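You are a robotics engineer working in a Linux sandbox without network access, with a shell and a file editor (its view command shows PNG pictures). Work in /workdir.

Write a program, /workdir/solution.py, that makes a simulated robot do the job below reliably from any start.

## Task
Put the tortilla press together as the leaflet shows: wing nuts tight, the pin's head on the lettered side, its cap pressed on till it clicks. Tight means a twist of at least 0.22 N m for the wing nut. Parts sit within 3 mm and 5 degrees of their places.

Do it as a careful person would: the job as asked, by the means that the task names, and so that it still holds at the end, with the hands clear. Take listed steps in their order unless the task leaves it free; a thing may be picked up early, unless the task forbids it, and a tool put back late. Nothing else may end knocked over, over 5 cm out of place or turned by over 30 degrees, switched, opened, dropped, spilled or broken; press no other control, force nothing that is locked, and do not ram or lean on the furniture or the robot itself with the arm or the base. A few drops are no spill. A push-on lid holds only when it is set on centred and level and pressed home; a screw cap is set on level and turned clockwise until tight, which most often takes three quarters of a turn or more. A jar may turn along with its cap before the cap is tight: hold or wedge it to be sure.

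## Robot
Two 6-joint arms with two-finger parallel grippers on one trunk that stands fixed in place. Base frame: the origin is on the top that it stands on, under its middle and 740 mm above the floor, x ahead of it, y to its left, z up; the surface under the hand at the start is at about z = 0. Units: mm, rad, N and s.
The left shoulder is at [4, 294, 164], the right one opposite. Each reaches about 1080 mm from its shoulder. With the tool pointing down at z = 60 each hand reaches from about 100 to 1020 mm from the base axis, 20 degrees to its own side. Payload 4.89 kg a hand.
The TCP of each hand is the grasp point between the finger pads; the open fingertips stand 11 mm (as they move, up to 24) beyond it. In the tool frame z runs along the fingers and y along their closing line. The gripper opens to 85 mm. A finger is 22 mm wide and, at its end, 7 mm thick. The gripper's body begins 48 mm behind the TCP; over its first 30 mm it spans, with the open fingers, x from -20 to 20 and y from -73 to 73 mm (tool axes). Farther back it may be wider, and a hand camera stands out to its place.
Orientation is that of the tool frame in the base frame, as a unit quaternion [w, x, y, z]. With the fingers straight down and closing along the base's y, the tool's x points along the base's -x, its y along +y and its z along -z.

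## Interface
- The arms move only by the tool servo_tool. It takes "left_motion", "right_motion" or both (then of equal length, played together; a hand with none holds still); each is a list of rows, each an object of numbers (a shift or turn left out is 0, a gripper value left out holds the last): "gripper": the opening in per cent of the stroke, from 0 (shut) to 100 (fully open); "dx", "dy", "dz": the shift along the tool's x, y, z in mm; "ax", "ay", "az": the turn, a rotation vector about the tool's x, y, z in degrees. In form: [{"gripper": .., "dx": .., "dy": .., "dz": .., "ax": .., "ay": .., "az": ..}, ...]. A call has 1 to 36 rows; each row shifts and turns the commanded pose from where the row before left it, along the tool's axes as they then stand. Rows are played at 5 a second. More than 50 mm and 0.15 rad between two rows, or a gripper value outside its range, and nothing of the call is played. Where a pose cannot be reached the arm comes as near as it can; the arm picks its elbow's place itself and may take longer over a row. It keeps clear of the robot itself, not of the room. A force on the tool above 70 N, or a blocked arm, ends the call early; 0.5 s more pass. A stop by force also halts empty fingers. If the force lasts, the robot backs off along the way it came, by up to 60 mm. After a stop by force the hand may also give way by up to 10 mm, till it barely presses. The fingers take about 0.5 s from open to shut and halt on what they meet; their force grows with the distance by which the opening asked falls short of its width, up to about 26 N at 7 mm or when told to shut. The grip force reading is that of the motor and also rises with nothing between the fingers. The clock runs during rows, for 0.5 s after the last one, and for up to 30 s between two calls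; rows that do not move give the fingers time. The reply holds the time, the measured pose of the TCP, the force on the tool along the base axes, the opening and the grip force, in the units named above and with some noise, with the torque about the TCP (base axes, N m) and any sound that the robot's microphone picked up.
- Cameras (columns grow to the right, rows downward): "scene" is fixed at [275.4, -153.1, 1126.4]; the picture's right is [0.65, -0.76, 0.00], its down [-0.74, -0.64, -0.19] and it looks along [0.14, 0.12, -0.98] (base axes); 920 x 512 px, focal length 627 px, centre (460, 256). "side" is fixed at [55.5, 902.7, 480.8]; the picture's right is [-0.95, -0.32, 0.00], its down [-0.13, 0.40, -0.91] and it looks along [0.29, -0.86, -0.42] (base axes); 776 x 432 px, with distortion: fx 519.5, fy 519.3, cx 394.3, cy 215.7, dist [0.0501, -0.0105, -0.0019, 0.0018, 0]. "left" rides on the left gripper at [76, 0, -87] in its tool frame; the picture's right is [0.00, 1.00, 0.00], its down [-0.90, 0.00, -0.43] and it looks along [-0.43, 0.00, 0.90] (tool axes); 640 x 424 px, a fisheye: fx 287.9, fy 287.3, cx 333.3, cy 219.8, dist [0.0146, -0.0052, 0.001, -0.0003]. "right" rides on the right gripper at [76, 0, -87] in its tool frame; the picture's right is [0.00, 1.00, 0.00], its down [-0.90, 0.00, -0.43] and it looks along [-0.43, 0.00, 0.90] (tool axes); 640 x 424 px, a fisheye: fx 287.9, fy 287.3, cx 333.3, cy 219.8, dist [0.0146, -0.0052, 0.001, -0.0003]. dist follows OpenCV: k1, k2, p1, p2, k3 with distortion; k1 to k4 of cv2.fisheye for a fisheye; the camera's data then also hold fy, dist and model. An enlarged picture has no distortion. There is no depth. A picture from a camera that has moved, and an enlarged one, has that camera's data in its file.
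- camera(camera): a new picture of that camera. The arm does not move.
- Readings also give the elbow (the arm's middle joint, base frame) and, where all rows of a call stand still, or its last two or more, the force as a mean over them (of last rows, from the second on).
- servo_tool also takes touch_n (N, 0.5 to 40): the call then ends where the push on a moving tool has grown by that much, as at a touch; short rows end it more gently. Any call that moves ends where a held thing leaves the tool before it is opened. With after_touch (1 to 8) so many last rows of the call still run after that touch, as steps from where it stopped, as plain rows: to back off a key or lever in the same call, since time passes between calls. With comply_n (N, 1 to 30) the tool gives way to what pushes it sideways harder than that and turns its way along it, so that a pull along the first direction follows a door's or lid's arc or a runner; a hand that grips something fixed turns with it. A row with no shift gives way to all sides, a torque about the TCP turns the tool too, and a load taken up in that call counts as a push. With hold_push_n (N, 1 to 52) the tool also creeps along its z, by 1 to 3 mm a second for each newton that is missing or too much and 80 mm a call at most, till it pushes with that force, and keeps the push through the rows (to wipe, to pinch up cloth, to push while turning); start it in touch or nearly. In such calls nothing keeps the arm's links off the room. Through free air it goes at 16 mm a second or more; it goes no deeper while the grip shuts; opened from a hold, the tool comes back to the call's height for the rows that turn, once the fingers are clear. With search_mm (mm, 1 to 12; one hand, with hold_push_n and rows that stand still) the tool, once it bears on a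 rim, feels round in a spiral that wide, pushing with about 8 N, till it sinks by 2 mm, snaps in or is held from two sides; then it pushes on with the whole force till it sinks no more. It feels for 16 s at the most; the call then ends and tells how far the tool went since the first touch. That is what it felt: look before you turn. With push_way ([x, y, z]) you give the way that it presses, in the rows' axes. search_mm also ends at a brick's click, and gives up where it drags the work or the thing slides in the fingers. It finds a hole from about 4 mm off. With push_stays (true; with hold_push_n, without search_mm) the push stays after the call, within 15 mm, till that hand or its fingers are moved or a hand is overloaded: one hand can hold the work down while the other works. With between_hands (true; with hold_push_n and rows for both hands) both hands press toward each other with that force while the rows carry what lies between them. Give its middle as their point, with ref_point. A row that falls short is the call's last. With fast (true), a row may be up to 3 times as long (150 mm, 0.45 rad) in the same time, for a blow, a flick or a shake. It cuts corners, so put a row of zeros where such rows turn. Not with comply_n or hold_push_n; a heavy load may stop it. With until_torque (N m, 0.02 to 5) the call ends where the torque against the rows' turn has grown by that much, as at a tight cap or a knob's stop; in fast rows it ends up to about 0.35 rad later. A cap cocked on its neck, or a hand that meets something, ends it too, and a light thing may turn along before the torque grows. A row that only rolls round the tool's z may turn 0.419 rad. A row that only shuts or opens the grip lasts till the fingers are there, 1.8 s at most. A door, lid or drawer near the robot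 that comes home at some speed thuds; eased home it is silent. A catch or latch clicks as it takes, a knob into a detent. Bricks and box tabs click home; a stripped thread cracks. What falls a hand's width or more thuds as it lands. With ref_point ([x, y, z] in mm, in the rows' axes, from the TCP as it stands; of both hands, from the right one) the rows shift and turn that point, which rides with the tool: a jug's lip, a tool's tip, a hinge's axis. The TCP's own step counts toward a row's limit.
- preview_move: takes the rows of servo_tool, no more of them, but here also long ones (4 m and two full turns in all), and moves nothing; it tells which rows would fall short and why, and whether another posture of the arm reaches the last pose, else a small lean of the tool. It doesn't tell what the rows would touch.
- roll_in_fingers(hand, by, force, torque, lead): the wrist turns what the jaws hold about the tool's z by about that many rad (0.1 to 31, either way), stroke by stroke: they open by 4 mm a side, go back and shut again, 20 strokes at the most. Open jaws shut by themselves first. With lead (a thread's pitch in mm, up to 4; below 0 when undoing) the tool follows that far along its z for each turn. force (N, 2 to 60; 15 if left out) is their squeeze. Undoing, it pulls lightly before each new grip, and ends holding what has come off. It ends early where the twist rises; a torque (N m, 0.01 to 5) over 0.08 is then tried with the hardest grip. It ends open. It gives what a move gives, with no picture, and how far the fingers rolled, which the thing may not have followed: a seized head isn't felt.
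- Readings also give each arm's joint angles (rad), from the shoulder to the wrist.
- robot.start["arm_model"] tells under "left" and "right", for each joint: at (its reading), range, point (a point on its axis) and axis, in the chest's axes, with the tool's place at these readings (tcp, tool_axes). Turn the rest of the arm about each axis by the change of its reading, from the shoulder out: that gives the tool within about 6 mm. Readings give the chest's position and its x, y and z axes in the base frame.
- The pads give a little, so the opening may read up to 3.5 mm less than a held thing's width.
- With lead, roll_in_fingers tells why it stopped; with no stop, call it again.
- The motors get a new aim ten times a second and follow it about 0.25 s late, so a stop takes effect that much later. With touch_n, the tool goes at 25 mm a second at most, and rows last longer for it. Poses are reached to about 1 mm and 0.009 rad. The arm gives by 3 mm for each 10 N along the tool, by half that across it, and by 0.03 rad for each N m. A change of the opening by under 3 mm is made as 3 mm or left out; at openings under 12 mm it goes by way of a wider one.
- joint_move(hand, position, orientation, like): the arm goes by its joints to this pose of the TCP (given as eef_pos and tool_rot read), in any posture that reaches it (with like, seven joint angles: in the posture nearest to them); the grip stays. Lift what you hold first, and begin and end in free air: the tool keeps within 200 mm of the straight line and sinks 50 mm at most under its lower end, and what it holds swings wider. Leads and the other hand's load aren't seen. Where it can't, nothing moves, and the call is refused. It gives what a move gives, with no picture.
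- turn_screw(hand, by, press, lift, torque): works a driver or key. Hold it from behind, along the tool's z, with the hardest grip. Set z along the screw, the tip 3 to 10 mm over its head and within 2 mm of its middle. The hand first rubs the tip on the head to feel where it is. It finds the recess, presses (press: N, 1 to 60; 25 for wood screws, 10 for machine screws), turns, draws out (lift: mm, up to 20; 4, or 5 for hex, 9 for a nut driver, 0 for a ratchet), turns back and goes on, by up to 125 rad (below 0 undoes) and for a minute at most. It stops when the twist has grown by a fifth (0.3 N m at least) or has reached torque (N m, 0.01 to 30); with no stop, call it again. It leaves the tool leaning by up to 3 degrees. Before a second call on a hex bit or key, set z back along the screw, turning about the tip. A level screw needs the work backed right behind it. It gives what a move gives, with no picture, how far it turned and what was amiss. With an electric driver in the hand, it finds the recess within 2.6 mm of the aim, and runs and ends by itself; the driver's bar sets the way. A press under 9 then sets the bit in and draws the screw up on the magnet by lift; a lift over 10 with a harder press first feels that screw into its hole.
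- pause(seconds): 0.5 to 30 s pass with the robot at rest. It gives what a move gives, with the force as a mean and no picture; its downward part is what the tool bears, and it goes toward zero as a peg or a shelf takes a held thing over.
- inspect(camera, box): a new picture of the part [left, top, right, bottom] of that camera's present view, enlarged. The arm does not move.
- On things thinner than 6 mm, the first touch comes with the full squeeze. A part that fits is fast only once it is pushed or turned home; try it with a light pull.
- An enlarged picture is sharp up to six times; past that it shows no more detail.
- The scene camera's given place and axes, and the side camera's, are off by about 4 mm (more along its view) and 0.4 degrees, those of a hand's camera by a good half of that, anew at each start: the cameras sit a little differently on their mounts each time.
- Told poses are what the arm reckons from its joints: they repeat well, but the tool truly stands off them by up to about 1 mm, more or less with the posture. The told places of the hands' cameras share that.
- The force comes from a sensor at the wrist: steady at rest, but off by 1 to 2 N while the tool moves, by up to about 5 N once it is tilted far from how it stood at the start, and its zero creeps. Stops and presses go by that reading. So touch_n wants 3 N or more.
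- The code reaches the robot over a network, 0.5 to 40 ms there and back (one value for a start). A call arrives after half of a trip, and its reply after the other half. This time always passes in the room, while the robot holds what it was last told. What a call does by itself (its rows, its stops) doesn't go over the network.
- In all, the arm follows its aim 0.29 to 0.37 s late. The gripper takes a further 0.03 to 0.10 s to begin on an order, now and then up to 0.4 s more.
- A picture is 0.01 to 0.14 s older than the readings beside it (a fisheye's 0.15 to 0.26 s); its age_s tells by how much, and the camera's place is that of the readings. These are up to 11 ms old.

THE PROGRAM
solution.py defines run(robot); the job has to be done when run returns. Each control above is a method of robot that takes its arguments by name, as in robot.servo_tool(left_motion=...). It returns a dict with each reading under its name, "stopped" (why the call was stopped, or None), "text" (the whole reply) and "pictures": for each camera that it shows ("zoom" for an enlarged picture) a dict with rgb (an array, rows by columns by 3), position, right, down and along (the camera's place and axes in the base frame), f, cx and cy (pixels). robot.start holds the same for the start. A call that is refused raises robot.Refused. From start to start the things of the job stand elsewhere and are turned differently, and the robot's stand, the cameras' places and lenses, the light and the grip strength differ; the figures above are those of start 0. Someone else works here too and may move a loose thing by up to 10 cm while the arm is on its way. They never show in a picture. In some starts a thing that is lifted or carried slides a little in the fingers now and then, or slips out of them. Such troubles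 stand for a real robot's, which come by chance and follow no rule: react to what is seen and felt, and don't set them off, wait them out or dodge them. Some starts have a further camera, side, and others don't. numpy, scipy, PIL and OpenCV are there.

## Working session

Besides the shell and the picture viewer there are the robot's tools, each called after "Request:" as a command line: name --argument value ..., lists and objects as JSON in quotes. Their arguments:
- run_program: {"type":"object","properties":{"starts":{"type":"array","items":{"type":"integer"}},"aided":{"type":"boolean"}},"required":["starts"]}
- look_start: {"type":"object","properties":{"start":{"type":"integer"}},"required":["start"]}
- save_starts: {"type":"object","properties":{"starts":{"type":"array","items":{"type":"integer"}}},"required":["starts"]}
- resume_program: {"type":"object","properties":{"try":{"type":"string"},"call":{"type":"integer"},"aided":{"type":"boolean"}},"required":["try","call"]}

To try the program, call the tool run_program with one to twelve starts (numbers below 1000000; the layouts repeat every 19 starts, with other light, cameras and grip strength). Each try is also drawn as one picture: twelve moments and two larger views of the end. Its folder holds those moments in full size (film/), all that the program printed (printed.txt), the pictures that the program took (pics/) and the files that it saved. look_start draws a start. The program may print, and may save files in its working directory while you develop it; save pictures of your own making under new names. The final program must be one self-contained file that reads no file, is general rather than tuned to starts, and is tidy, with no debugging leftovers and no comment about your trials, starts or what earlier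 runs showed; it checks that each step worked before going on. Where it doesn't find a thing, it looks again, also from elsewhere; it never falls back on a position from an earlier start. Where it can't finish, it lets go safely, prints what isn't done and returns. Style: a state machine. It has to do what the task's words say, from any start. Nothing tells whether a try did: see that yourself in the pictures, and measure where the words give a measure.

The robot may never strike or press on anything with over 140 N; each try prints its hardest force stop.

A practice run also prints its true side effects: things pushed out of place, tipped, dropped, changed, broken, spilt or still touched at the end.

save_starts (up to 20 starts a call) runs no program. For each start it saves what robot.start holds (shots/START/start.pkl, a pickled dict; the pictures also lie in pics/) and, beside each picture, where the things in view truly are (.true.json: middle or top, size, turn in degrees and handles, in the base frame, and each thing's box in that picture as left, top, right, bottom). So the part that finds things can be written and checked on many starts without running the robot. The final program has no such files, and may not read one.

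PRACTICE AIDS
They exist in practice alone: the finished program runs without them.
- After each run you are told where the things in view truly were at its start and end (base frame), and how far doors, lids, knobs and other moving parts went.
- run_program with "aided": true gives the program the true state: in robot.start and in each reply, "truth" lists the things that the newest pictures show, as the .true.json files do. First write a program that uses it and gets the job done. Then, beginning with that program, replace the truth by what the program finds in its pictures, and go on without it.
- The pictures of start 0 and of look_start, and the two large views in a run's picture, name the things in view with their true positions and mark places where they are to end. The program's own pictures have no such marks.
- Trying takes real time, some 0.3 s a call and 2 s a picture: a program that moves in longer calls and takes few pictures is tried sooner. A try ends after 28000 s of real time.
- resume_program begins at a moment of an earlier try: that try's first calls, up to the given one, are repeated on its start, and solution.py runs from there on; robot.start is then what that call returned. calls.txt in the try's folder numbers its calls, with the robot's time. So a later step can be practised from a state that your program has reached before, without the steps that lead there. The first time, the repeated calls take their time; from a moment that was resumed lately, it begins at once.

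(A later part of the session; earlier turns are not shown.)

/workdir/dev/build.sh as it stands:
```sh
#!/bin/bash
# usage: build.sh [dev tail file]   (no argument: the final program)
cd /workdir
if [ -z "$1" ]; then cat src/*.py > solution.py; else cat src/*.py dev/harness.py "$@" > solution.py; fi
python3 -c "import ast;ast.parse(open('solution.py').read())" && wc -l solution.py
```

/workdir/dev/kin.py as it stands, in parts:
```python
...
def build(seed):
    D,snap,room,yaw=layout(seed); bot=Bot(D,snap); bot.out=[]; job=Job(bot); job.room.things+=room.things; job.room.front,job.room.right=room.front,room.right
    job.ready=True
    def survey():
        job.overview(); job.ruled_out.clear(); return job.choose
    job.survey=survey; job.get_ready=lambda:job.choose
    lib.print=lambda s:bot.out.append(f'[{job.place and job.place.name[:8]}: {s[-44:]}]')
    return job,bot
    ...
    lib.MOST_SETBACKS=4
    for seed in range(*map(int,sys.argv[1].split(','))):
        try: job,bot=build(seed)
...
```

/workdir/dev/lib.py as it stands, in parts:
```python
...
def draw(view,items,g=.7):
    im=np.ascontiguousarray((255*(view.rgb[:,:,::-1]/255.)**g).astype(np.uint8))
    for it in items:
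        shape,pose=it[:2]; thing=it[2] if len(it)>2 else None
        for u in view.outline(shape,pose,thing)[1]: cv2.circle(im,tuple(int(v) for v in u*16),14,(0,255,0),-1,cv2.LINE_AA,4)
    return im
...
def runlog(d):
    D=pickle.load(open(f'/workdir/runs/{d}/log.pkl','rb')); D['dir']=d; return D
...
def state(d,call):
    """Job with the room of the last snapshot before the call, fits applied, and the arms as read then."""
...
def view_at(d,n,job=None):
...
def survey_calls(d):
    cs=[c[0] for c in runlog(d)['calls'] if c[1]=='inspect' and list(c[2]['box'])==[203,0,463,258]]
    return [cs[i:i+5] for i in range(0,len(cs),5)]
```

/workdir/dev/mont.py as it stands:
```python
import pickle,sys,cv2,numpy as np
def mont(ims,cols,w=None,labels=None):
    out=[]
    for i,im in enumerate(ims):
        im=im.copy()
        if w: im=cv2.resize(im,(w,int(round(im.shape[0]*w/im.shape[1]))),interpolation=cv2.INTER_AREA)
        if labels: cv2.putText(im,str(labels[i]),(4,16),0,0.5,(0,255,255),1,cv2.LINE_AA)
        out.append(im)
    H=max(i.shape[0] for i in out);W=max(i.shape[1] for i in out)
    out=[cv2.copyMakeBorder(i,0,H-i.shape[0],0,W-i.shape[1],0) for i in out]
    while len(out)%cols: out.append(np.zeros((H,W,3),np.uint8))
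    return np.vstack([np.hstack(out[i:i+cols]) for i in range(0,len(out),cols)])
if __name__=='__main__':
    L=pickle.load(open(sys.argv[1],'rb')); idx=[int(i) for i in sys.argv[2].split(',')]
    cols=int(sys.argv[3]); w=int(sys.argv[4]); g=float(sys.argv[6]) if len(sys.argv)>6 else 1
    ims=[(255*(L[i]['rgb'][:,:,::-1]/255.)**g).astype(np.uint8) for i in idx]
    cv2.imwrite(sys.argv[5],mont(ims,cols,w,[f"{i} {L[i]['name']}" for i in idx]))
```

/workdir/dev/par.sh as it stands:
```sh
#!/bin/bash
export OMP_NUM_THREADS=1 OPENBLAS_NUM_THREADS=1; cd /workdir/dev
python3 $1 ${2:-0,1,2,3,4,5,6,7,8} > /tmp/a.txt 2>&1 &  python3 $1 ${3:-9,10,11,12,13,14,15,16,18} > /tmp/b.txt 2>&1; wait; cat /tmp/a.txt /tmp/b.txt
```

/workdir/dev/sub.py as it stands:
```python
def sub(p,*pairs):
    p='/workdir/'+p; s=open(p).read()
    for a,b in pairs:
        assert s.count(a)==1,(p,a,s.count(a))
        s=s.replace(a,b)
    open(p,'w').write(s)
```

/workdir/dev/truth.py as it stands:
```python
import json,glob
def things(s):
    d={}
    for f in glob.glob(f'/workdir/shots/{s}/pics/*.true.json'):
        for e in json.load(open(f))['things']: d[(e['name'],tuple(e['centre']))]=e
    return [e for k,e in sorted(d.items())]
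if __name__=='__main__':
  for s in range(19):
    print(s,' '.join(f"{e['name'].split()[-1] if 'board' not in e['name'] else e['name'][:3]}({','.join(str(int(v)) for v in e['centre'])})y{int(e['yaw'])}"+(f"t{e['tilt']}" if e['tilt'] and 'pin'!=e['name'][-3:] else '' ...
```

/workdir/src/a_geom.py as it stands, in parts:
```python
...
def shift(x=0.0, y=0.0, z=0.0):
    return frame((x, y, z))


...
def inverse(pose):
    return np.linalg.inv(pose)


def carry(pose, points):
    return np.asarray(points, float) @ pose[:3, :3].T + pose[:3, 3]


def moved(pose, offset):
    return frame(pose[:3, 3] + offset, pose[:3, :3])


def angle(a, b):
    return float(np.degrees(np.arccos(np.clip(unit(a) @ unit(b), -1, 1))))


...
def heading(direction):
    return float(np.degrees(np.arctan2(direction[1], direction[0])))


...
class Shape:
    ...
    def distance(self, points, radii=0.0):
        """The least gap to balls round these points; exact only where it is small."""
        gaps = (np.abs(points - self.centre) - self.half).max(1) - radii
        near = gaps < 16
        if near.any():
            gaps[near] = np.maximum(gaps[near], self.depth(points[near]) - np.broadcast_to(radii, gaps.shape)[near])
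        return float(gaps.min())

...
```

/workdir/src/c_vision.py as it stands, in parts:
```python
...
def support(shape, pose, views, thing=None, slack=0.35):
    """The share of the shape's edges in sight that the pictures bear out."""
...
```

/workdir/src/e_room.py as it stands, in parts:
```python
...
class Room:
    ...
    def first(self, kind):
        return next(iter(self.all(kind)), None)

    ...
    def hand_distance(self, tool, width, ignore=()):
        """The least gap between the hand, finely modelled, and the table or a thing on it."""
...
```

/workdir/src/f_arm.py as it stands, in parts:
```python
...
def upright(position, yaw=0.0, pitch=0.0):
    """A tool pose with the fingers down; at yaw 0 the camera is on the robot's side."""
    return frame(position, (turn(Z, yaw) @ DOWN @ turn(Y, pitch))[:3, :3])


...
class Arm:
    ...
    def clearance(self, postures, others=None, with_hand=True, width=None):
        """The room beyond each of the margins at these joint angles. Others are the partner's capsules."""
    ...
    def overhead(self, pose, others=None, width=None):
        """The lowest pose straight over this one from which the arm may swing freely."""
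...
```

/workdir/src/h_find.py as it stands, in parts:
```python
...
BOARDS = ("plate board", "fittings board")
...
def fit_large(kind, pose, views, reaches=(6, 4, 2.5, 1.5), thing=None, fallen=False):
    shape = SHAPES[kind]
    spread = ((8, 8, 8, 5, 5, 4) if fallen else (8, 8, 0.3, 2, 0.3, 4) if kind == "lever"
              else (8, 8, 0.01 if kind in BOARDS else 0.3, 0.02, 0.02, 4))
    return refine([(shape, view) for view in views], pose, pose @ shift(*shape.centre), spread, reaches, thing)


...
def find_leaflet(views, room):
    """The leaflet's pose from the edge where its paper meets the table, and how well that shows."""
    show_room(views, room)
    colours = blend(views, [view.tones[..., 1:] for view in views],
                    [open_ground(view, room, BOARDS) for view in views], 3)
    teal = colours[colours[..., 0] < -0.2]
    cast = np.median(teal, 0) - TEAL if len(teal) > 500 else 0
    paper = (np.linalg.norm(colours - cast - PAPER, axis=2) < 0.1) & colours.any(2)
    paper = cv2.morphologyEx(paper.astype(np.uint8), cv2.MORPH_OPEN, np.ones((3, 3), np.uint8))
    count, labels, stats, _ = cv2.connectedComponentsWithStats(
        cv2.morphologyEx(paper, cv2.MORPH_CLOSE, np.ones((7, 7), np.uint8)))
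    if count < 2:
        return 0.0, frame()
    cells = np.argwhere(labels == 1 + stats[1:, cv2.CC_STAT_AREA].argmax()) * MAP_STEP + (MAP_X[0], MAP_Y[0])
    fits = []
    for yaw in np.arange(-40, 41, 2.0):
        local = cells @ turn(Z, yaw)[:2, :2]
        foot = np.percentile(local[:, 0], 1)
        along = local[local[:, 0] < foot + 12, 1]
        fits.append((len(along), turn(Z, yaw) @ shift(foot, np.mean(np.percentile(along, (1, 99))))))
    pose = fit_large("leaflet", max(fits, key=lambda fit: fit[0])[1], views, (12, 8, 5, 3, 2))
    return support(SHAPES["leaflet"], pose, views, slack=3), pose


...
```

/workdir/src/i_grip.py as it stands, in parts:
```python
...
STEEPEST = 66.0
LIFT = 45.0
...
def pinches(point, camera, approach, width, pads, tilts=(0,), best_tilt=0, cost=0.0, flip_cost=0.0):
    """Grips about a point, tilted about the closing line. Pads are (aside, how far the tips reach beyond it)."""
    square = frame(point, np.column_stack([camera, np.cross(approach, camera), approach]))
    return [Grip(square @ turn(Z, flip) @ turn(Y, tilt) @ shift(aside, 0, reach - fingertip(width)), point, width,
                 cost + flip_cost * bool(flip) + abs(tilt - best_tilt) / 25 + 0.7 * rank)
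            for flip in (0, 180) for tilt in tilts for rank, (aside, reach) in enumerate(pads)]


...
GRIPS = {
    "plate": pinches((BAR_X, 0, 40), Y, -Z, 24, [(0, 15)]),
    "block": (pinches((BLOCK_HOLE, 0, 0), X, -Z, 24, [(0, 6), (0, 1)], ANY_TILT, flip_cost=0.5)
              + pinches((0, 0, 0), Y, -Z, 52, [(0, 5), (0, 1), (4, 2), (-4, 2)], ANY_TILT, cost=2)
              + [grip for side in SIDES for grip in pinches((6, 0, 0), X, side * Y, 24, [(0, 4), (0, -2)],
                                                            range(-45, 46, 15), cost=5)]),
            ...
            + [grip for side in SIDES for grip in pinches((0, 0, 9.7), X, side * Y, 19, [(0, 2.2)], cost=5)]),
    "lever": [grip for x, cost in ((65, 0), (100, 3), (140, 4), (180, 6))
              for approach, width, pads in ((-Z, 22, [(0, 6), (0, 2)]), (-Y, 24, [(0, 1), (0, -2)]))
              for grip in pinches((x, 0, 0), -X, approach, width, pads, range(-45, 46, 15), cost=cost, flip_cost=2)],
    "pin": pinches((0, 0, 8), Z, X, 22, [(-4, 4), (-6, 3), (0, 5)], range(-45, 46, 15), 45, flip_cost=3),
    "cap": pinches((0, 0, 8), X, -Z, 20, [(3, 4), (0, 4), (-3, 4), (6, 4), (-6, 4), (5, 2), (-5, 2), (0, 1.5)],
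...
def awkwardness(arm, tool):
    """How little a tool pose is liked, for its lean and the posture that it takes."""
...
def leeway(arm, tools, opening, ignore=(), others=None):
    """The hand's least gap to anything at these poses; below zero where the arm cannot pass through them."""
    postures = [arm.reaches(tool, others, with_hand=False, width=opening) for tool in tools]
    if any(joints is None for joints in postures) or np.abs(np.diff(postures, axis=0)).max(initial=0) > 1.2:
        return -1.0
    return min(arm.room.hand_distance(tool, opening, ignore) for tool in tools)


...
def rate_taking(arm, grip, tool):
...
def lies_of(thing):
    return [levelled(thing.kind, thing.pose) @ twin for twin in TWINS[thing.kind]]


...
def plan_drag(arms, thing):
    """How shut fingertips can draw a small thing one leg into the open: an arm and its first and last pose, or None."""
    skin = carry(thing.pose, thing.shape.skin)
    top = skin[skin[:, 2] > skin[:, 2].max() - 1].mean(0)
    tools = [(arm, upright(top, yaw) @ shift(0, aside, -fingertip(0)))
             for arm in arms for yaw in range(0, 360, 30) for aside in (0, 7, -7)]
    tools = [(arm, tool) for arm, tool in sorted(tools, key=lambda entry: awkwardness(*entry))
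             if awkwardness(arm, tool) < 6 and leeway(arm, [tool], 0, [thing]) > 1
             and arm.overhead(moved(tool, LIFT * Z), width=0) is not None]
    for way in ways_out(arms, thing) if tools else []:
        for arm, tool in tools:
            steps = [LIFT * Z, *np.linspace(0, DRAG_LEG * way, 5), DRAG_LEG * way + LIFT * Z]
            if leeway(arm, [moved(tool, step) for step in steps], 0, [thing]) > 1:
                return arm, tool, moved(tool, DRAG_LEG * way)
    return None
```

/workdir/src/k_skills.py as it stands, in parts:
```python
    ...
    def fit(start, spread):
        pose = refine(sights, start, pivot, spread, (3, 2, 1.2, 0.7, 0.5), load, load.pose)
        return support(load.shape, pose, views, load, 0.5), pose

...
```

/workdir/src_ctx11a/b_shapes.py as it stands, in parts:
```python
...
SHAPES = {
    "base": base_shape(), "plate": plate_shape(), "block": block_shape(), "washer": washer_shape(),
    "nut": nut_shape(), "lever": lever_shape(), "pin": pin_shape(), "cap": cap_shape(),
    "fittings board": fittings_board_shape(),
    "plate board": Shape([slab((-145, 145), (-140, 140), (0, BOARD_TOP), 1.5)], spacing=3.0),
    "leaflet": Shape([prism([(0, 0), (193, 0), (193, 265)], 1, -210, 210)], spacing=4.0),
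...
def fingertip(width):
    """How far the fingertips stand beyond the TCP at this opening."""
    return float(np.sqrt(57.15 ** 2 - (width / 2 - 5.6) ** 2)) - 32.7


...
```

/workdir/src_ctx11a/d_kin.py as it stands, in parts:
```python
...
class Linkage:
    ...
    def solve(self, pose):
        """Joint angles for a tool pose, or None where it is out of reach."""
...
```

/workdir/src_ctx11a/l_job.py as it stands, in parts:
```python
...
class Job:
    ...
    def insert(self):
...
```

```bash
cd /workdir && cat dev/t48.py | head -30; cat > dev/t67.py <<'EOF'
# leaflet estimates of the runs against the truth
from lib import *
for d in sorted(glob.glob('/workdir/runs/04[9]_start*')+glob.glob('/workdir/runs/050_start*')+glob.glob('/workdir/runs/03[458]_start*')):
    d=os.path.basename(d); s=int(d.split('start')[1])%19
    D=runlog(d); snaps=[e['snap'] for e in D['log'] if e['what']=='snap']
    P=[p for sn in snaps for k,p,e in sn['things'] if k=='leaflet']
    T=[e for e in things(s) if 'leaflet' in e['name']][0]
    if not P: print(d,'none'); continue
    print(d,s,(carry(P[0],(96.5,0,132))-T['centre']).round(),round(heading(P[0][:3,0])-90-T['yaw']))
EOF
cd dev && python3 t67.py
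```

```text
# replay of surveys that follow a drop:  cases() -> (run, calls, kind)
from lib import *
import re
cv2.setNumThreads(1)
def true_pose(e):
    kind=KIND.get(e['name'],e['name']); return kind,np.array(e['centre'],float),e.get('tilt'),e.get('yaw')
def cases(pat='03[58]_start*'):
    out=[]
    for d in sorted(glob.glob('/workdir/runs/'+pat)):
        d=os.path.basename(d); S=survey_calls(d); kind=None; k=0
        for l in open(f'/workdir/runs/{d}/trace.txt'):
            m=re.match(r'setback: the (\w+) slipped',l)
            if m: kind=m.group(1); k=0
            if l.startswith('tick_off'): kind=None
            if l.startswith('survey') and kind:
                n=int(l.split()[2]); s=[s for s in S if s[0]>n][0]
                if k<2 or (d.endswith('1029') and n>330 and k<8): out.append((d,s,kind))
                k+=1
    return out
def replay(d,calls,kind):
    D=runlog(d); job=state(d,calls[0]); views=[view_at(D,n) for n in calls]
    snaps=[e['snap'] for e in D['log'] if e['what']=='snap' and e['snap']['n']<=calls[0]]
    T={}
    for c in D['calls']:
        if c[0] in calls and c[3].get('truth'):
            t=c[3]['truth']
            for e in (t['things'] if isinstance(t,dict) else t): T[e['name'],tuple(np.round(e['centre']))]=true_pose(e)
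    true=[t for t in T.values() if t[0]==kind and all(np.linalg.norm(p.middle-t[1])>6 for p in job.placed if p.kind==kind)]
    loose=[t for t in job.room.all(kind) if t not in job.placed]
    gone=[t for t in loose if all(np.linalg.norm(t.middle-e[1])>8 for e in true)]
034_start40 2 [  5. -52.  -1.] 0
034_start42 4 [ 4.  1. -2.] -1
034_start43 5 [ 3. -9.  1.] 0
034_start44 6 [ 3. -1. -1.] 1
034_start45 7 [ 2. -9. -0.] 0
034_start46 8 [ 2. -0. -0.] 0
034_start47 9 [ 2. -1.  0.] 0
034_start49 11 [ 2. -0. -0.] 0
034_start50 12 [  2. -11.  -0.] 0
034_start52 14 [ 0. -9.  2.] 0
035_start1008 1 [ 2.  1. -0.] 1
035_start1009 2 [ 5.  0. -1.] 0
035_start1010 3 [ 3.  0. -0.] 0
035_start1012 5 [3. 0. 0.] 1
035_start1014 7 [ 5.  1. -3.] 0
035_start1016 9 [ 3. -1.  1.] 0
035_start1017 10 [  2. -10.   1.] 0
035_start1022 15 [ 2. -1. -0.] 0
035_start1023 16 [ 3. -9.  1.] -1
035_start1025 18 [ 2. -8. -0.] 1
038_start1026 0 [  4. -35.  -1.] 0
038_start1027 1 [ 2. -0.  1.] 0
038_start1028 2 [ 3. -2.  0.] 0
038_start1029 3 [ 3.  0. -1.] 0
038_start1031 5 [  4. -25.  -1.] 1
038_start1038 12 [-0. -0.  3.] 0
038_start1039 13 [ 2. -2.  1.] 0
038_start1041 15 [ 2.  2. -0.] 0
038_start1042 16 [  3. -22.  -1.] -1
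038_start1044 18 [ 4.  0. -2.] 0
049_start53 15 [ 2. -1. -1.] 0
049_start54 16 [ 3. -1. -1.] 0
049_start55 17 [ 2.  1. -1.] 0
049_start56 18 [ 3. -1. -1.] 0
049_start57 0 [ 5.  1. -3.] 0
049_start58 1 [-0. -4. -2.] 0
049_start59 2 [ 2. -1.  0.] 0
049_start60 3 [  3. -10.  -0.] 0
049_start61 4 [ 0. -0.  1.] -1
049_start62 5 [ 3.  1. -2.] 0
050_start63 6 [3. 1. 0.] 0
050_start64 7 [ 4.  1. -3.] 0
050_start65 8 [ 1. -1. -0.] 0
050_start66 9 [ 4. -1. -1.] 0
050_start67 10 [ 4. -2. -1.] 0
050_start68 11 [  3. -34.  -1.] 0
050_start69 12 [  2. -12.   1.] 0
050_start70 13 [ 3. -1. -1.] 0
050_start71 14 [ 3.  1. -1.] 0
050_start72 15 [  1. -10.   1.] 0
050_start73 16 [  4. -93.  -1.] -1
050_start74 17 [  2. -10.   0.] -1
```

```bash
cd /workdir && sed -n '/^def slide/,/^def /p;/^def support/,/^def /p' src/c_vision.py; sed -n 30,60p dev/t48.py; cat > dev/t68.py <<'EOF'
import t48
from t48 import *
import lib
runs=sys.argv[1].split(',')
ims=[]
for d in runs:
    D=runlog(d); calls=survey_calls(d)[0]; views=[view_at(D,n) for n in calls]
    snap=[e['snap'] for e in D['log'] if e['what']=='snap' and e['snap']['n']>=calls[-1]][0]
    job=state(d,snap['n']); job.room.things[:]=[t for t in job.room.things if t.kind in('base','plate',*BOARDS)]
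    T=[e for e in things(int(d.split('start')[1])%19) if 'leaflet' in e['name']][0]
    sh,pose=find_leaflet(views,job.room)
    print(d,round(sh,2),(carry(pose,(96.5,0,132))-T['centre']).round(),flush=True)
    if os.environ.get('PIC'):
        ims+=[draw(views[k],[(SHAPES['leaflet'],pose)]) for k in (0,1,3,4)]
if ims: cv2.imwrite('/workdir/my/a.png',np.vstack([np.hstack([cv2.resize(i,(440,440)) for i in ims[k:k+4]]) for k in range(0,len(ims),4)]))
EOF
cd dev && PIC=1 python3 t68.py 050_start73,050_start68
```

```text
def support(shape, pose, views, thing=None, slack=0.35):
    """The share of the shape's edges in sight that the pictures bear out."""
    found, total = 0.0, 5.0
    for view in views:
        index, pixels, normals = view.outline(shape, pose, thing)
        if len(index):
            width = max(1.3, slack * view.scale(carry(pose, shape.points[index].mean(0))))
            offset, strength = view.nearest_edges(pixels, normals, int(1.5 * width + 2))
            found += shape.weights[index] @ (strength * np.exp(-(offset / width) ** 4))
            total += shape.weights[index].sum()
    return found / total


def slide(shape, poses, views, reach, thing=None, grid=0.8):
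def slide(shape, poses, views, reach, thing=None, grid=0.8):
    """Shift each pose, all about the same middle, to where it matches best; best ones first."""
    middle = carry(poses[0], shape.centre)
    offsets = np.stack(np.meshgrid(*[np.arange(-round(r / grid / k), round(r / grid / k) + 1) * grid * k
                                     for r, k in zip(reach, (1, 1, 2))]), -1).reshape(-1, 3)
    tables = []
    for view in views:
        zoom = min(1.0, 1 / (grid * view.scale(middle)))
        cells = np.round((view.project(middle + offsets) - view.project(middle)) * zoom).astype(int)
        border = int(np.abs(cells).max()) + 1
        kernel = np.ones((2 * round(0.7 / zoom) + 1,) * 2, np.uint8)
        maps = [cv2.resize(cv2.dilate(view.strength(cv2.blur(m, (3, 3))), kernel), None, fx=zoom, fy=zoom,
                           interpolation=cv2.INTER_AREA) for m in view.edges[0]]
        maps = np.pad([cv2.GaussianBlur(m, (0, 0), 0.7) for m in maps], ((0, 0), (border,) * 2, (border,) * 2))
        windows = np.lib.stride_tricks.sliding_window_view(maps, (2 * border + 1,) * 2, (1, 2))
        tables.append((view, zoom, cells + border, windows))
    ranked = []
    for pose in poses:
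        found, total = np.zeros(len(offsets)), 5.0
        for view, zoom, cells, windows in tables:
            index, pixels, normals = view.outline(shape, pose, thing, blocked=len(poses) == 1)
            some = slice(None, None, len(index) // 150 + 1)
            x, y = np.minimum((pixels[some] + 0.5) * zoom, np.array(windows.shape[2:0:-1]) - 1).astype(int).T
            weights = shape.weights[index[some]].astype(np.float32) * some.step
            table = np.tensordot(weights, windows[direction_bins(normals[some]), y, x], 1)
            found += table[cells[:, 1], cells[:, 0]]
            total += weights.sum()
        best = found.argmax()
        ranked.append((found[best] / total, moved(pose, offsets[best])))
    return [pose for _, pose in sorted(ranked, key=lambda entry: -entry[0])]
    gone=[t for t in loose if all(np.linalg.norm(t.middle-e[1])>8 for e in true)]
    for t in gone: job.room.things.remove(t)
    true=[e for e in true if all(np.linalg.norm(t.middle-e[1])>8 for t in loose)] or true
    job.thing=None; job.surveys=5
    return job,views,true
def do_survey(job,views):
    it=iter(views)
    for a in job.arms: a.travel=a.open=lambda *x:None; a.free_near=lambda p:p; a.picture=lambda box:next(it)
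    job.park=lambda a:None; job.survey()
if __name__=='__main__':
    for d,calls,kind in [c for c in cases(os.environ.get("PAT","03[58]_start*")) if c[2] in os.environ.get("KINDS","block nut washer pin cap")][int(sys.argv[1])::2]:
        job,views,true=replay(d,calls,kind); t0=time.time(); do_survey(job,views)
        found=[t.middle for t in job.room.all(kind) if t not in job.placed]
        miss=[min([np.linalg.norm(f-e[1]) for f in found],default=999) for e in true]
        print(d,calls[0],kind,[(e[1].round().tolist(),e[2] and round(e[2])) for e in true],'miss',np.round(miss),'' if max(miss,default=0)<10 else f'<<< {np.round(found).tolist()}',f'{time.time()-t0:.0f}s',flush=True)
050_start73 0.44 [  4. -93.  -1.]
050_start68 0.62 [  3. -34.  -1.]
```

View /workdir/my/a.png

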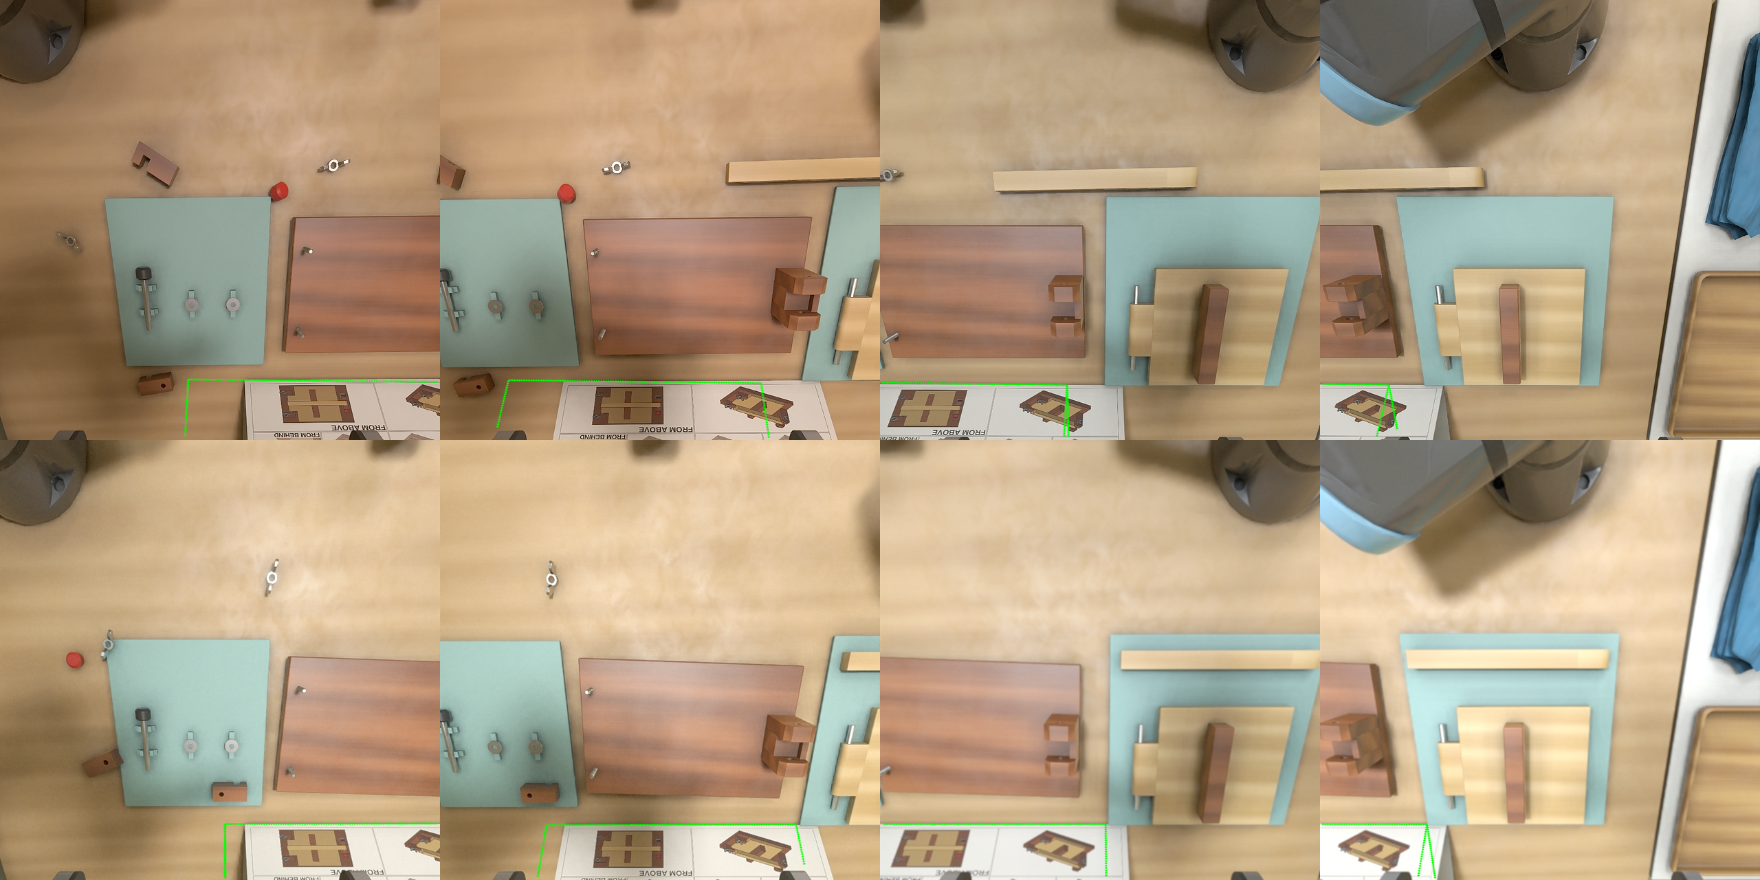

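```bash
cd /workdir && cp -r src src_ctx12a && python3 - <<'EOF'
import sys; sys.path.insert(0,'dev')
from sub import sub
sub('src/h_find.py',('''    pose = fit_large("leaflet", max(fits, key=lambda fit: fit[0])[1], views, (12, 8, 5, 3, 2))
    return support(SHAPES["leaflet"], pose, views, slack=3), pose
''','''    rough = fit_large("leaflet", max(fits, key=lambda fit: fit[0])[1], views, (12, 8, 5, 3, 2))
    poses = [fit_large("leaflet", rough @ shift(0, along), views, (12, 8, 5, 3, 2)) for along in range(-160, 161, 16)]
    return max(((support(SHAPES["leaflet"], pose, views, slack=3), pose) for pose in poses), key=lambda fit: fit[0])
'''))
sub('src/i_grip.py',('((-Z, 22, [(0, 6), (0, 2)]), (-Y','((-Z, 22, [(0, 6), (0, 2), (0, -2)]), (-Y'),
('''    tools = [(arm, upright(top, yaw) @ shift(0, aside, -fingertip(0)))
             for arm in arms for yaw in range(0, 360, 30) for aside in (0, 7, -7)]
    tools = [(arm, tool) for arm, tool in sorted(tools, key=lambda entry: awkwardness(*entry))
             if awkwardness(arm, tool) < 6 and leeway(arm, [tool], 0, [thing]) > 1
             and arm.overhead(moved(tool, LIFT * Z), width=0) is not None]
''','''    tools = [(arm, upright(top, yaw, pitch) @ shift(0, aside, -fingertip(0))) for arm in arms
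             for yaw, pitch, aside in product(range(0, 360, 30), (0, 15, -15, 30, -30), (0, 7, -7))]
    tools.sort(key=lambda entry: awkwardness(*entry) + angle(entry[1][:3, 2], -Z))
    tools = [(arm, tool) for arm, tool in tools if awkwardness(arm, tool) < 6 and leeway(arm, [tool], 0, [thing]) > 1
             and arm.overhead(moved(tool, LIFT * Z), width=0) is not None]
'''))
EOF
cd dev && time ./par.sh t68.py 050_start73,050_start68,034_start40,034_start43,049_start60,050_start74,049_start57,050_start65,049_start61 038_start1026,038_start1031,038_start1042,050_start69,050_start72,049_start58,050_start64,050_start66,050_start70
```

```text
050_start73 0.77 [4. 1. 1.]
050_start68 0.91 [ 3. -0. -1.]
034_start40 0.88 [ 4. -1.  0.]
034_start43 0.86 [ 5.  2. -3.]
049_start60 0.87 [3. 1. 1.]
050_start74 0.9 [2. 0. 0.]
049_start57 0.88 [ 5.  1. -4.]
050_start65 0.86 [ 1. -1. -0.]
049_start61 0.82 [ 0. -0.  2.]
038_start1026 0.91 [ 3. -0.  0.]
038_start1031 0.9 [ 4.  1. -1.]
038_start1042 0.83 [ 4. -5. -2.]
050_start69 0.89 [ 2. -1.  1.]
050_start72 0.87 [1. 1. 0.]
049_start58 0.83 [-0. -4. -2.]
050_start64 0.89 [ 5.  1. -3.]
050_start66 0.87 [ 4. -1. -1.]
050_start70 0.86 [ 3. -1. -1.]
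real	0m19.291s
user	0m36.972s
sys	0m0.852s
```

```bash
cd /workdir/dev && sed -i "s/for seed in range(\*map(int,sys.argv\[1\].split(','))):/for seed in (map(int,sys.argv[1][1:].split(',')) if sys.argv[1][0]=='=' else range(*map(int,sys.argv[1].split(',')))):/" kin.py && time ./par.sh kin.py =2,5,7 =3,102
```

```text
2 BAD [387.  43.] -94 (np.float64(748.0), np.float64(-588.0)) s:bl s:nu [lever: setback: no way to take the lever] [lever: setback: no way to take the lever] [lever: setback: no way to take the lever] [lever: setback: no way to take the lever] 51s
5 BAD [310.  67.] 2 (np.float64(698.0), np.float64(-588.0)) s:bl s:bl s:nu s:nu [lever: setback: no way to take the lever] [lever: setback: no way to take the lever] [lever: setback: no way to take the lever] [lever: setback: no way to take the lever] 87s
7 OK  [369.  -6.] 179  s:nu 24s
3 OK  [375.  51.] -93  s:ca s:nu 62s
102 BAD [377.  14.] 91 (np.float64(748.0), np.float64(-638.0)) s:bl s:bl s:ca  987, in call
  File "/workdir/dev/kin.py", line 62, in servo_tool
    s.t+=.2*len(rows)+.5; s.set(h)
                          ~~~~~^^^
  File "/workdir/dev/kin.py", line 53, in set
    q=s.L[h].solve(s.P[h]); assert q is not None,(h,s.P[h])
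                                   ^^^^^^^^^^^^^
AssertionError: ('right', array([[   0.66,   -0.69,   -0.29,  213.45],
       [  -0.63,   -0.72,    0.28, -466.5 ],
       [  -0.41,    0.  ,   -0.91,   21.69],
       [   0.  ,    0.  ,    0.  ,    1.  ]]))
 150s
real	3m32.674s
user	6m11.085s
sys	0m0.140s
```

```bash
cd /workdir && cat > dev/t69.py <<'EOF'
from kin import *
import lib
for seed in map(int,sys.argv[1].split(',')):
    job,bot=build(seed); th=job.room.first('lever'); arm=job.arms[0]; pb=job.room.first('plate board')
    print(seed,th.pose[:3,3].round(),round(heading(th.pose[:3,0])),'gap',pb.shape.distance(carry(inverse(pb.pose)@th.pose,th.shape.skin)))
    for g in GRIPS['lever']:
        for lie in lies_of(th):
            tool=lie@g.tool
            if -tool[2,2]<np.cos(np.radians(STEEPEST)): continue
            j=arm.linkage.solve(tool)
            if j is None: continue
            hd=arm.room.hand_distance(tool,g.width+4)
            if hd>-1.5: print('  ',g.point,round(g.cost,1),'lean',round(angle(tool[:3,2],-Z)),'hand',round(hd,1),arm.clearance([j],None,False,g.width+4).round(),rate_taking(arm,g,tool))
EOF
cd dev && python3 t69.py 2,5 | head -70
```

```text
2 [222. 259.  12.] 90 gap 4.425334809880496
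   [65.  0.  0.] 2.6 lean 30 hand -0.8 [ 39. 140. 362.  27.] (inf, 0)
   [65.  0.  0.] 4.6 lean 30 hand -1.0 [ 23. 140. 362.  27.] (inf, 0)
   [100.   0.   0.] 5.5 lean 45 hand -0.4 [ 32. 144. 328.  23.] (inf, 0)
   [100.   0.   0.] 6.2 lean 45 hand -0.4 [ 32. 145. 326.  24.] (inf, 0)
   [100.   0.   0.] 7.5 lean 45 hand -0.4 [ -1. 144. 328.  23.] (inf, 0)
   [100.   0.   0.] 8.2 lean 45 hand -0.4 [ -1. 145. 326.  24.] (inf, 0)
   [180.   0.   0.] 8.5 lean 45 hand 0.1 [-52. 211. 248.  32.] (inf, 0)
   [180.   0.   0.] 9.2 lean 45 hand 2.1 [-49. 210. 248.  32.] (inf, 0)
5 [173. 497.  12.] -91 gap 0.6576602900619548
   [180.   0.   0.] 8.5 lean 45 hand -0.7 [ 13. 110. 301.   7.] (inf, 0)
   [180.   0.   0.] 9.2 lean 45 hand -0.5 [ 14. 110. 302.  10.] (inf, 0)
   [180.   0.   0.] 10.5 lean 45 hand -0.7 [ 39. 108. 301.   7.] (inf, 0)
   [180.   0.   0.] 11.2 lean 45 hand -0.5 [ 41. 106. 302.  10.] (inf, 0)
```

```bash
cd /workdir && python3 - <<'EOF'
import sys; sys.path.insert(0,'dev')
from sub import sub
sub('src/i_grip.py',('''    "lever": [grip for x, cost in ((65, 0), (100, 3), (140, 4), (180, 6))
              for approach, width, pads in ((-Z, 22, [(0, 6), (0, 2), (0, -2)]), (-Y, 24, [(0, 1), (0, -2)]))
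              for grip in pinches((x, 0, 0), -X, approach, width, pads, range(-45, 46, 15), cost=cost, flip_cost=2)],
''','''    "lever": ([grip for x, cost in ((65, 0), (100, 3), (140, 4), (180, 6))
               for approach, width, pads in ((-Z, 22, [(0, 6), (0, 2)]), (-Y, 24, [(0, 1), (0, -2)]))
               for grip in pinches((x, 0, 0), -X, approach, width, pads, range(-45, 46, 15), cost=cost, flip_cost=2)]
              + [grip for x, tilt in product((100, 140, 180), range(-45, 46, 15))
                 for grip in pinches((x, 0, 6), -X, -Z, 22, [(0, 6 - abs(tilt) / 5)], [tilt], cost=20)]),
'''))
EOF
cd dev && python3 t69.py 2,5 | grep -v inf | head -30; time ./par.sh kin.py =2,7 =5
```

```text
2 [222. 259.  12.] 90 gap 4.425334809880496
   [100.   0.   6.] 21.8 lean 45 hand 2.1 [ 32. 145. 328.  24.] (1.1585491589089125, 36)
5 [173. 497.  12.] -91 gap 0.6576602900619548
   [140.   0.   6.] 21.8 lean 45 hand 2.0 [ 14. 135. 321.   3.] (1.2712961549278023, 36)
   [140.   0.   6.] 21.8 lean 45 hand 2.0 [  5. 136. 321.   3.] (1.2712961549278081, 36)
   [180.   0.   6.] 21.8 lean 45 hand 2.1 [ 41. 105. 306.   3.] (1.1585491589089076, 36)
   [180.   0.   6.] 21.2 lean 30 hand 2.1 [ 29. 117. 347.  14.] (1.0567546099009324, 36)
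   [180.   0.   6.] 21.2 lean 30 hand 2.1 [ 24. 149. 347.  14.] (1.0567546099009324, 36)
   [180.   0.   6.] 21.8 lean 45 hand 2.1 [ 14. 113. 306.   3.] (1.1585491589089076, 36)
2 OK  [387.  43.] -94  s:bl s:nu 26s
7 OK  [369.  -6.] 179  s:nu 20s
5 OK  [310.  67.] 2  s:bl s:bl s:nu s:nu 80s
real	1m20.301s
user	2m5.868s
sys	0m0.167s
```

```bash
cd /workdir && sed -n 1,40p src/a_geom.py && cat src/g_eyes.py src/j_places.py; awk 'length>120{print FILENAME": "FNR}' src/*.py; grep -l Traceback runs/0[345]*/printed.txt
```

```text
"""Puts the tortilla press together with two arms.

The parts are found by fitting their shapes to the edges in the hand cameras' pictures. A state machine (Job) then
takes them in the leaflet's order: look closely, plan a grip, pick, line up, insert, fasten, check.
"""
from collections import Counter
from functools import cached_property, lru_cache
from itertools import chain, cycle, islice, product

import cv2
import numpy as np
from scipy.sparse.csgraph import dijkstra
from scipy.spatial.transform import Rotation

# ---------------------------------------------------------------- geometry

X, Y, Z = np.eye(3)


def unit(v):
    v = np.asarray(v, float)
    return v / np.maximum(np.linalg.norm(v, axis=-1, keepdims=True), 1e-12)


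def frame(position=(0, 0, 0), rotation=np.eye(3)):
    pose = np.eye(4)
    pose[:3, :3], pose[:3, 3] = rotation, position
    return pose


def shift(x=0.0, y=0.0, z=0.0):
    return frame((x, y, z))


def turn(axis, degrees):
    return frame(rotation=Rotation.from_rotvec(unit(axis) * np.radians(degrees)).as_matrix())


def twist(step):
    """The pose of a shift (mm) and a rotation vector (rad)."""


# ---------------------------------------------------------------- looking

def calibrate(arm):
    """Find how the camera truly sits on the hand, from the finger pads at two openings. Gives their support."""
    sights = []
    for width, spots, size in ((21.25, (0,), 66), (STROKE, (-45, 45), 58)):
        arm.open(width)
        arm.call([{}])
        pads, links = Shape(finger_pads(width, rounded=True), spacing=0.7), Shape(finger_links(width), spacing=9.0)
        for spot in spots:
            view = arm.zoom(carry(arm.pose, (4, spot, fingertip(width) - 22)), size)
            view.pose, view.blockers = CAMERA_MOUNT, [(None, links, frame())]
            sights.append((pads, view))
    fits = [refine(sights, shift(*CAMERA_MOUNT[:3, :3] @ offset), CAMERA_MOUNT, (3, 3, 5, 0.3, 0.3, 0.3),
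                   (3, 2, 1, 0.6, 0.4, 0.3), prior=frame())
            for offset in product((0, -3.5, 3.5), (0, -3.5, 3.5), (0, -3, 3, -7, 7))]
    shares = [np.mean([support(shape, fit, [view], slack=0.15) for shape, view in sights]) for fit in fits]
    arm.mount = inverse(fits[np.argmax(shares)]) @ CAMERA_MOUNT
    return max(shares)


def sighting(point, distance, slant, yaw, pitch=0.0):
    """The tool pose whose camera sees the point so far off and so many degrees from the tool's z."""
    spot = CAMERA_MOUNT[:3, 3] + distance * np.array([-np.sin(np.radians(slant)), 0, np.cos(np.radians(slant))])
    return upright(point, yaw, pitch) @ shift(*-spot)


def viewpoint(arm, point, distance, way, apart, near, thing):
    """The best free pose to see the point from, with a clear sight where there is one; or None.

    The camera should stand so many degrees apart from the way, and the joints near to those given.
    """
    options, spots = [], point + np.column_stack([circle(5, sides=4), np.full(4, 4)])
    for far, slant, yaw, pitch in product((1, 1.35), (0, 27), range(-180, 180, 30), (0, 22, -22)):
        pose = sighting(point, far * distance, slant, yaw, pitch)
        joints = arm.linkage.solve(pose)
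        if joints is not None:
            astray = abs(angle(arm.eye(pose)[:3, 3] - point, way) - apart)
            options.append((astray / 3 + effort(near, joints) + 6 * far, pose))
    poses = [pose for _, pose in sorted(options, key=lambda option: option[0])]
    clear = (pose for pose in poses if not arm.room.hides(spots, arm.eye(pose)[:3, 3], thing))
    return next((pose for pose in chain(clear, poses) if arm.reaches(pose) is not None), None)


def look(arm, point, size, way=Z, apart=0.0, near=None, thing=None):
    """A close picture of what lies within the size (mm) round the point."""
    near = arm.joints if near is None else near
    pose = viewpoint(arm, point, max(160, 1.1 * size), way, apart, near, thing)
    if pose is None:
        raise Trouble(f"the {arm.name} hand has no sight of a thing")
    arm.travel(pose)
    return arm.zoom(point, size)


def look_twice(arm, point, size, near=None, thing=None):
    """Close pictures from above and aslant."""
    first = look(arm, point, size, near=near, thing=thing)
    return [first, look(arm, point, size, first.pose[:3, 3] - point, 30, near, thing)]


# ---------------------------------------------------------------- the places in the press

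# For each part, in mm along its way in: the stretch over which it may meet the press, how far before that it
# hovers to be lined up, and how far short of its place the hand may stay.
ENTRIES = {"plate": (6, 6, 6), "block": (36, 24, 2.2), "washer": (12, 24, 7), "nut": (10, 24, 8),
           "lever": (32, 24, 2.2), "pin": (75, 8, 2.2), "cap": (11, 8, 4)}
STROKE_TURN, STROKE_OPENING = 180.0, 46.0
PIN_SAG = 0.7


class Place:
    """Where a part goes and the way it comes in, in the base's frame.

    Its key point (in its own frame) has to line up with the landmark, a piece of the base seen at the sight points.
    """

    def __init__(self, name, kind, pose, way, key, landmark, sights):
        self.name, self.kind, self.pose, self.way = name, kind, pose, way
        self.key, self.landmark, self.sights = np.array(key, float), landmark, np.array(sights, float)
        self.entry, self.hover, self.slack = ENTRIES[kind]
        self.twins = spins(Z, 15) if kind == "nut" else TWINS[kind]
        self.thing = None


def press_places():
    """The places in the leaflet's order."""
    tips = {side: (STUD_X, side * STUD_Y, STUD_TOP) for side in SIDES}
    names = {1: "plain", -1: "lettered"}
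    places = [Place("top plate", "plate", shift(AXLE_X, 0, BASE_TOP), -Z, (0, 0, 9),
                    Shape([stud_solid(side) for side in SIDES], spacing=0.5), list(tips.values()))]
    for kind, title, x, z, key in (("block", "bearing block", STUD_X - BLOCK_HOLE, BASE_TOP + 12, (BLOCK_HOLE, 0, -12)),
                                   ("washer", "washer", STUD_X, BLOCK_TOP + 1, (0, 0, 0)),
                                   ("nut", "wing nut", STUD_X, BLOCK_TOP + 2, (0, 0, 0))):
        places += [Place(f"{title} on the {names[side]} side", kind, shift(x, side * STUD_Y, z), -Z, key,
                         STUDS[side], [tips[side]]) for side in SIDES]
    pivot, lying = shift(PIVOT_X, 0, PIVOT_Z), turn(X, -90)
    return places + [
        Place("lever", "lever", pivot, -Z, (0, 0, 0), POST, [(PIVOT_X, 0, 112)]),
        Place("lever pin", "pin", pivot @ lying @ shift(z=-POST_HALF - PIN_HEAD), Y, (0, 0, PIN_LENGTH), POST,
              [(PIVOT_X, -POST_HALF - 7, PIVOT_Z + 5)]),
        Place("pin cap", "cap", shift(z=-PIN_SAG) @ pivot @ lying @ shift(z=POST_HALF + 2.5), -Y, (0, 0, 0), POST,
              [(PIVOT_X, POST_HALF + 7, PIVOT_Z + 5)])]


def placing_path(place, tool, way):
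    """The tool poses that putting a part in its place passes through, the last one first."""
    if place.kind == "washer":
        tool = moved(tool, -4.5 * way)
    path = [moved(tool, -back * way) for back in (0, place.entry / 2, place.entry + 3, place.entry + place.hover)]
    if place.kind == "nut":
        return [moved(tool, 3 * Z) @ turn(Z, degrees) for degrees in np.linspace(STROKE_TURN + 10, 20, 6)] + path[1:]
    return [moved(tool, 25 * Z)] + path if abs(way[2]) < 0.5 else path


def backing_tools(head):
    """Poses in which shut fingers bear on the pin's head, whose face has this pose."""
    tools = []
    for spin, flip, tilt in product(spins(Z, 20), SIDES, (0, 20, 40, 60)):
        contact = np.array([11 * flip, 0, fingertip(0) - (0 if tilt else 9)])
        square = frame(rotation=np.column_stack([flip * Z, -flip * Y, X]))
        tools.append(head @ spin @ square @ turn(Y, flip * tilt) @ shift(*-contact))
    return tools


def backing(arm, pin, partner_tools):
    """The handiest pose for backing the pin while the other hand is at those poses, with its cost."""
    head = levelled("pin", pin.pose)
    others = np.vstack([arm.partner.body(arm.partner.linkage.solve(tool)) for tool in partner_tools])
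    for cost, tool in sorted(((awkwardness(arm, tool), tool) for tool in backing_tools(head)),
                             key=lambda option: option[0])[:24]:
        path = [moved(tool, back * head[:3, 2]) for back in (6, 0, -12)]
        if (cost < np.inf and leeway(arm, path, 0, [pin], others) > 1.5
                and arm.overhead(path[-1], others, 0) is not None):
            return cost, tool
    return np.inf, None


def rate_placing(place, room, thing):
    way = room.first("base").pose[:3, :3] @ place.way

    def rate(arm, grip, tool):
        path = placing_path(place, tool, way)
        openings = ((STROKE_OPENING, 0),) if place.kind == "nut" else ((grip.width + 9, 0), (grip.width + 4, 1))
        if arm.overhead(path[-1], width=grip.width) is None:
            return np.inf, 0
        cost, opening = min((extra + tightness(leeway(arm, path, opening, [thing])), opening)
                            for opening, extra in openings)
        if place.kind == "cap" and cost < np.inf:
            cost += backing(arm.partner, room.first("pin"), [moved(tool, 5 * way), path[-1]])[0]
        return cost, opening
    return rate


def fit_for_placing(kind, grip):
    """A nut has to be held square to be turned."""
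    return kind != "nut" or (grip.tool[2, 2] < -0.99 and np.linalg.norm(inverse(grip.tool)[:2, 3]) < 3.8)
runs/042_start1026/printed.txt
```

```bash
cd /workdir && cp -r src src_ctx12b && dev/build.sh && python3 -m pyflakes solution.py 2>/dev/null; grep -n "open(\|pickle\|truth\|print(" solution.py | grep -v "\.open(\|def open"; md5sum solution.py
```

```text
2579 solution.py
2199:                print(f"setback: {trouble}")
2574:                print(f"not done: the {place.name}")
cabaffb918da9d4324a47be5fe6ac00e  solution.py
```

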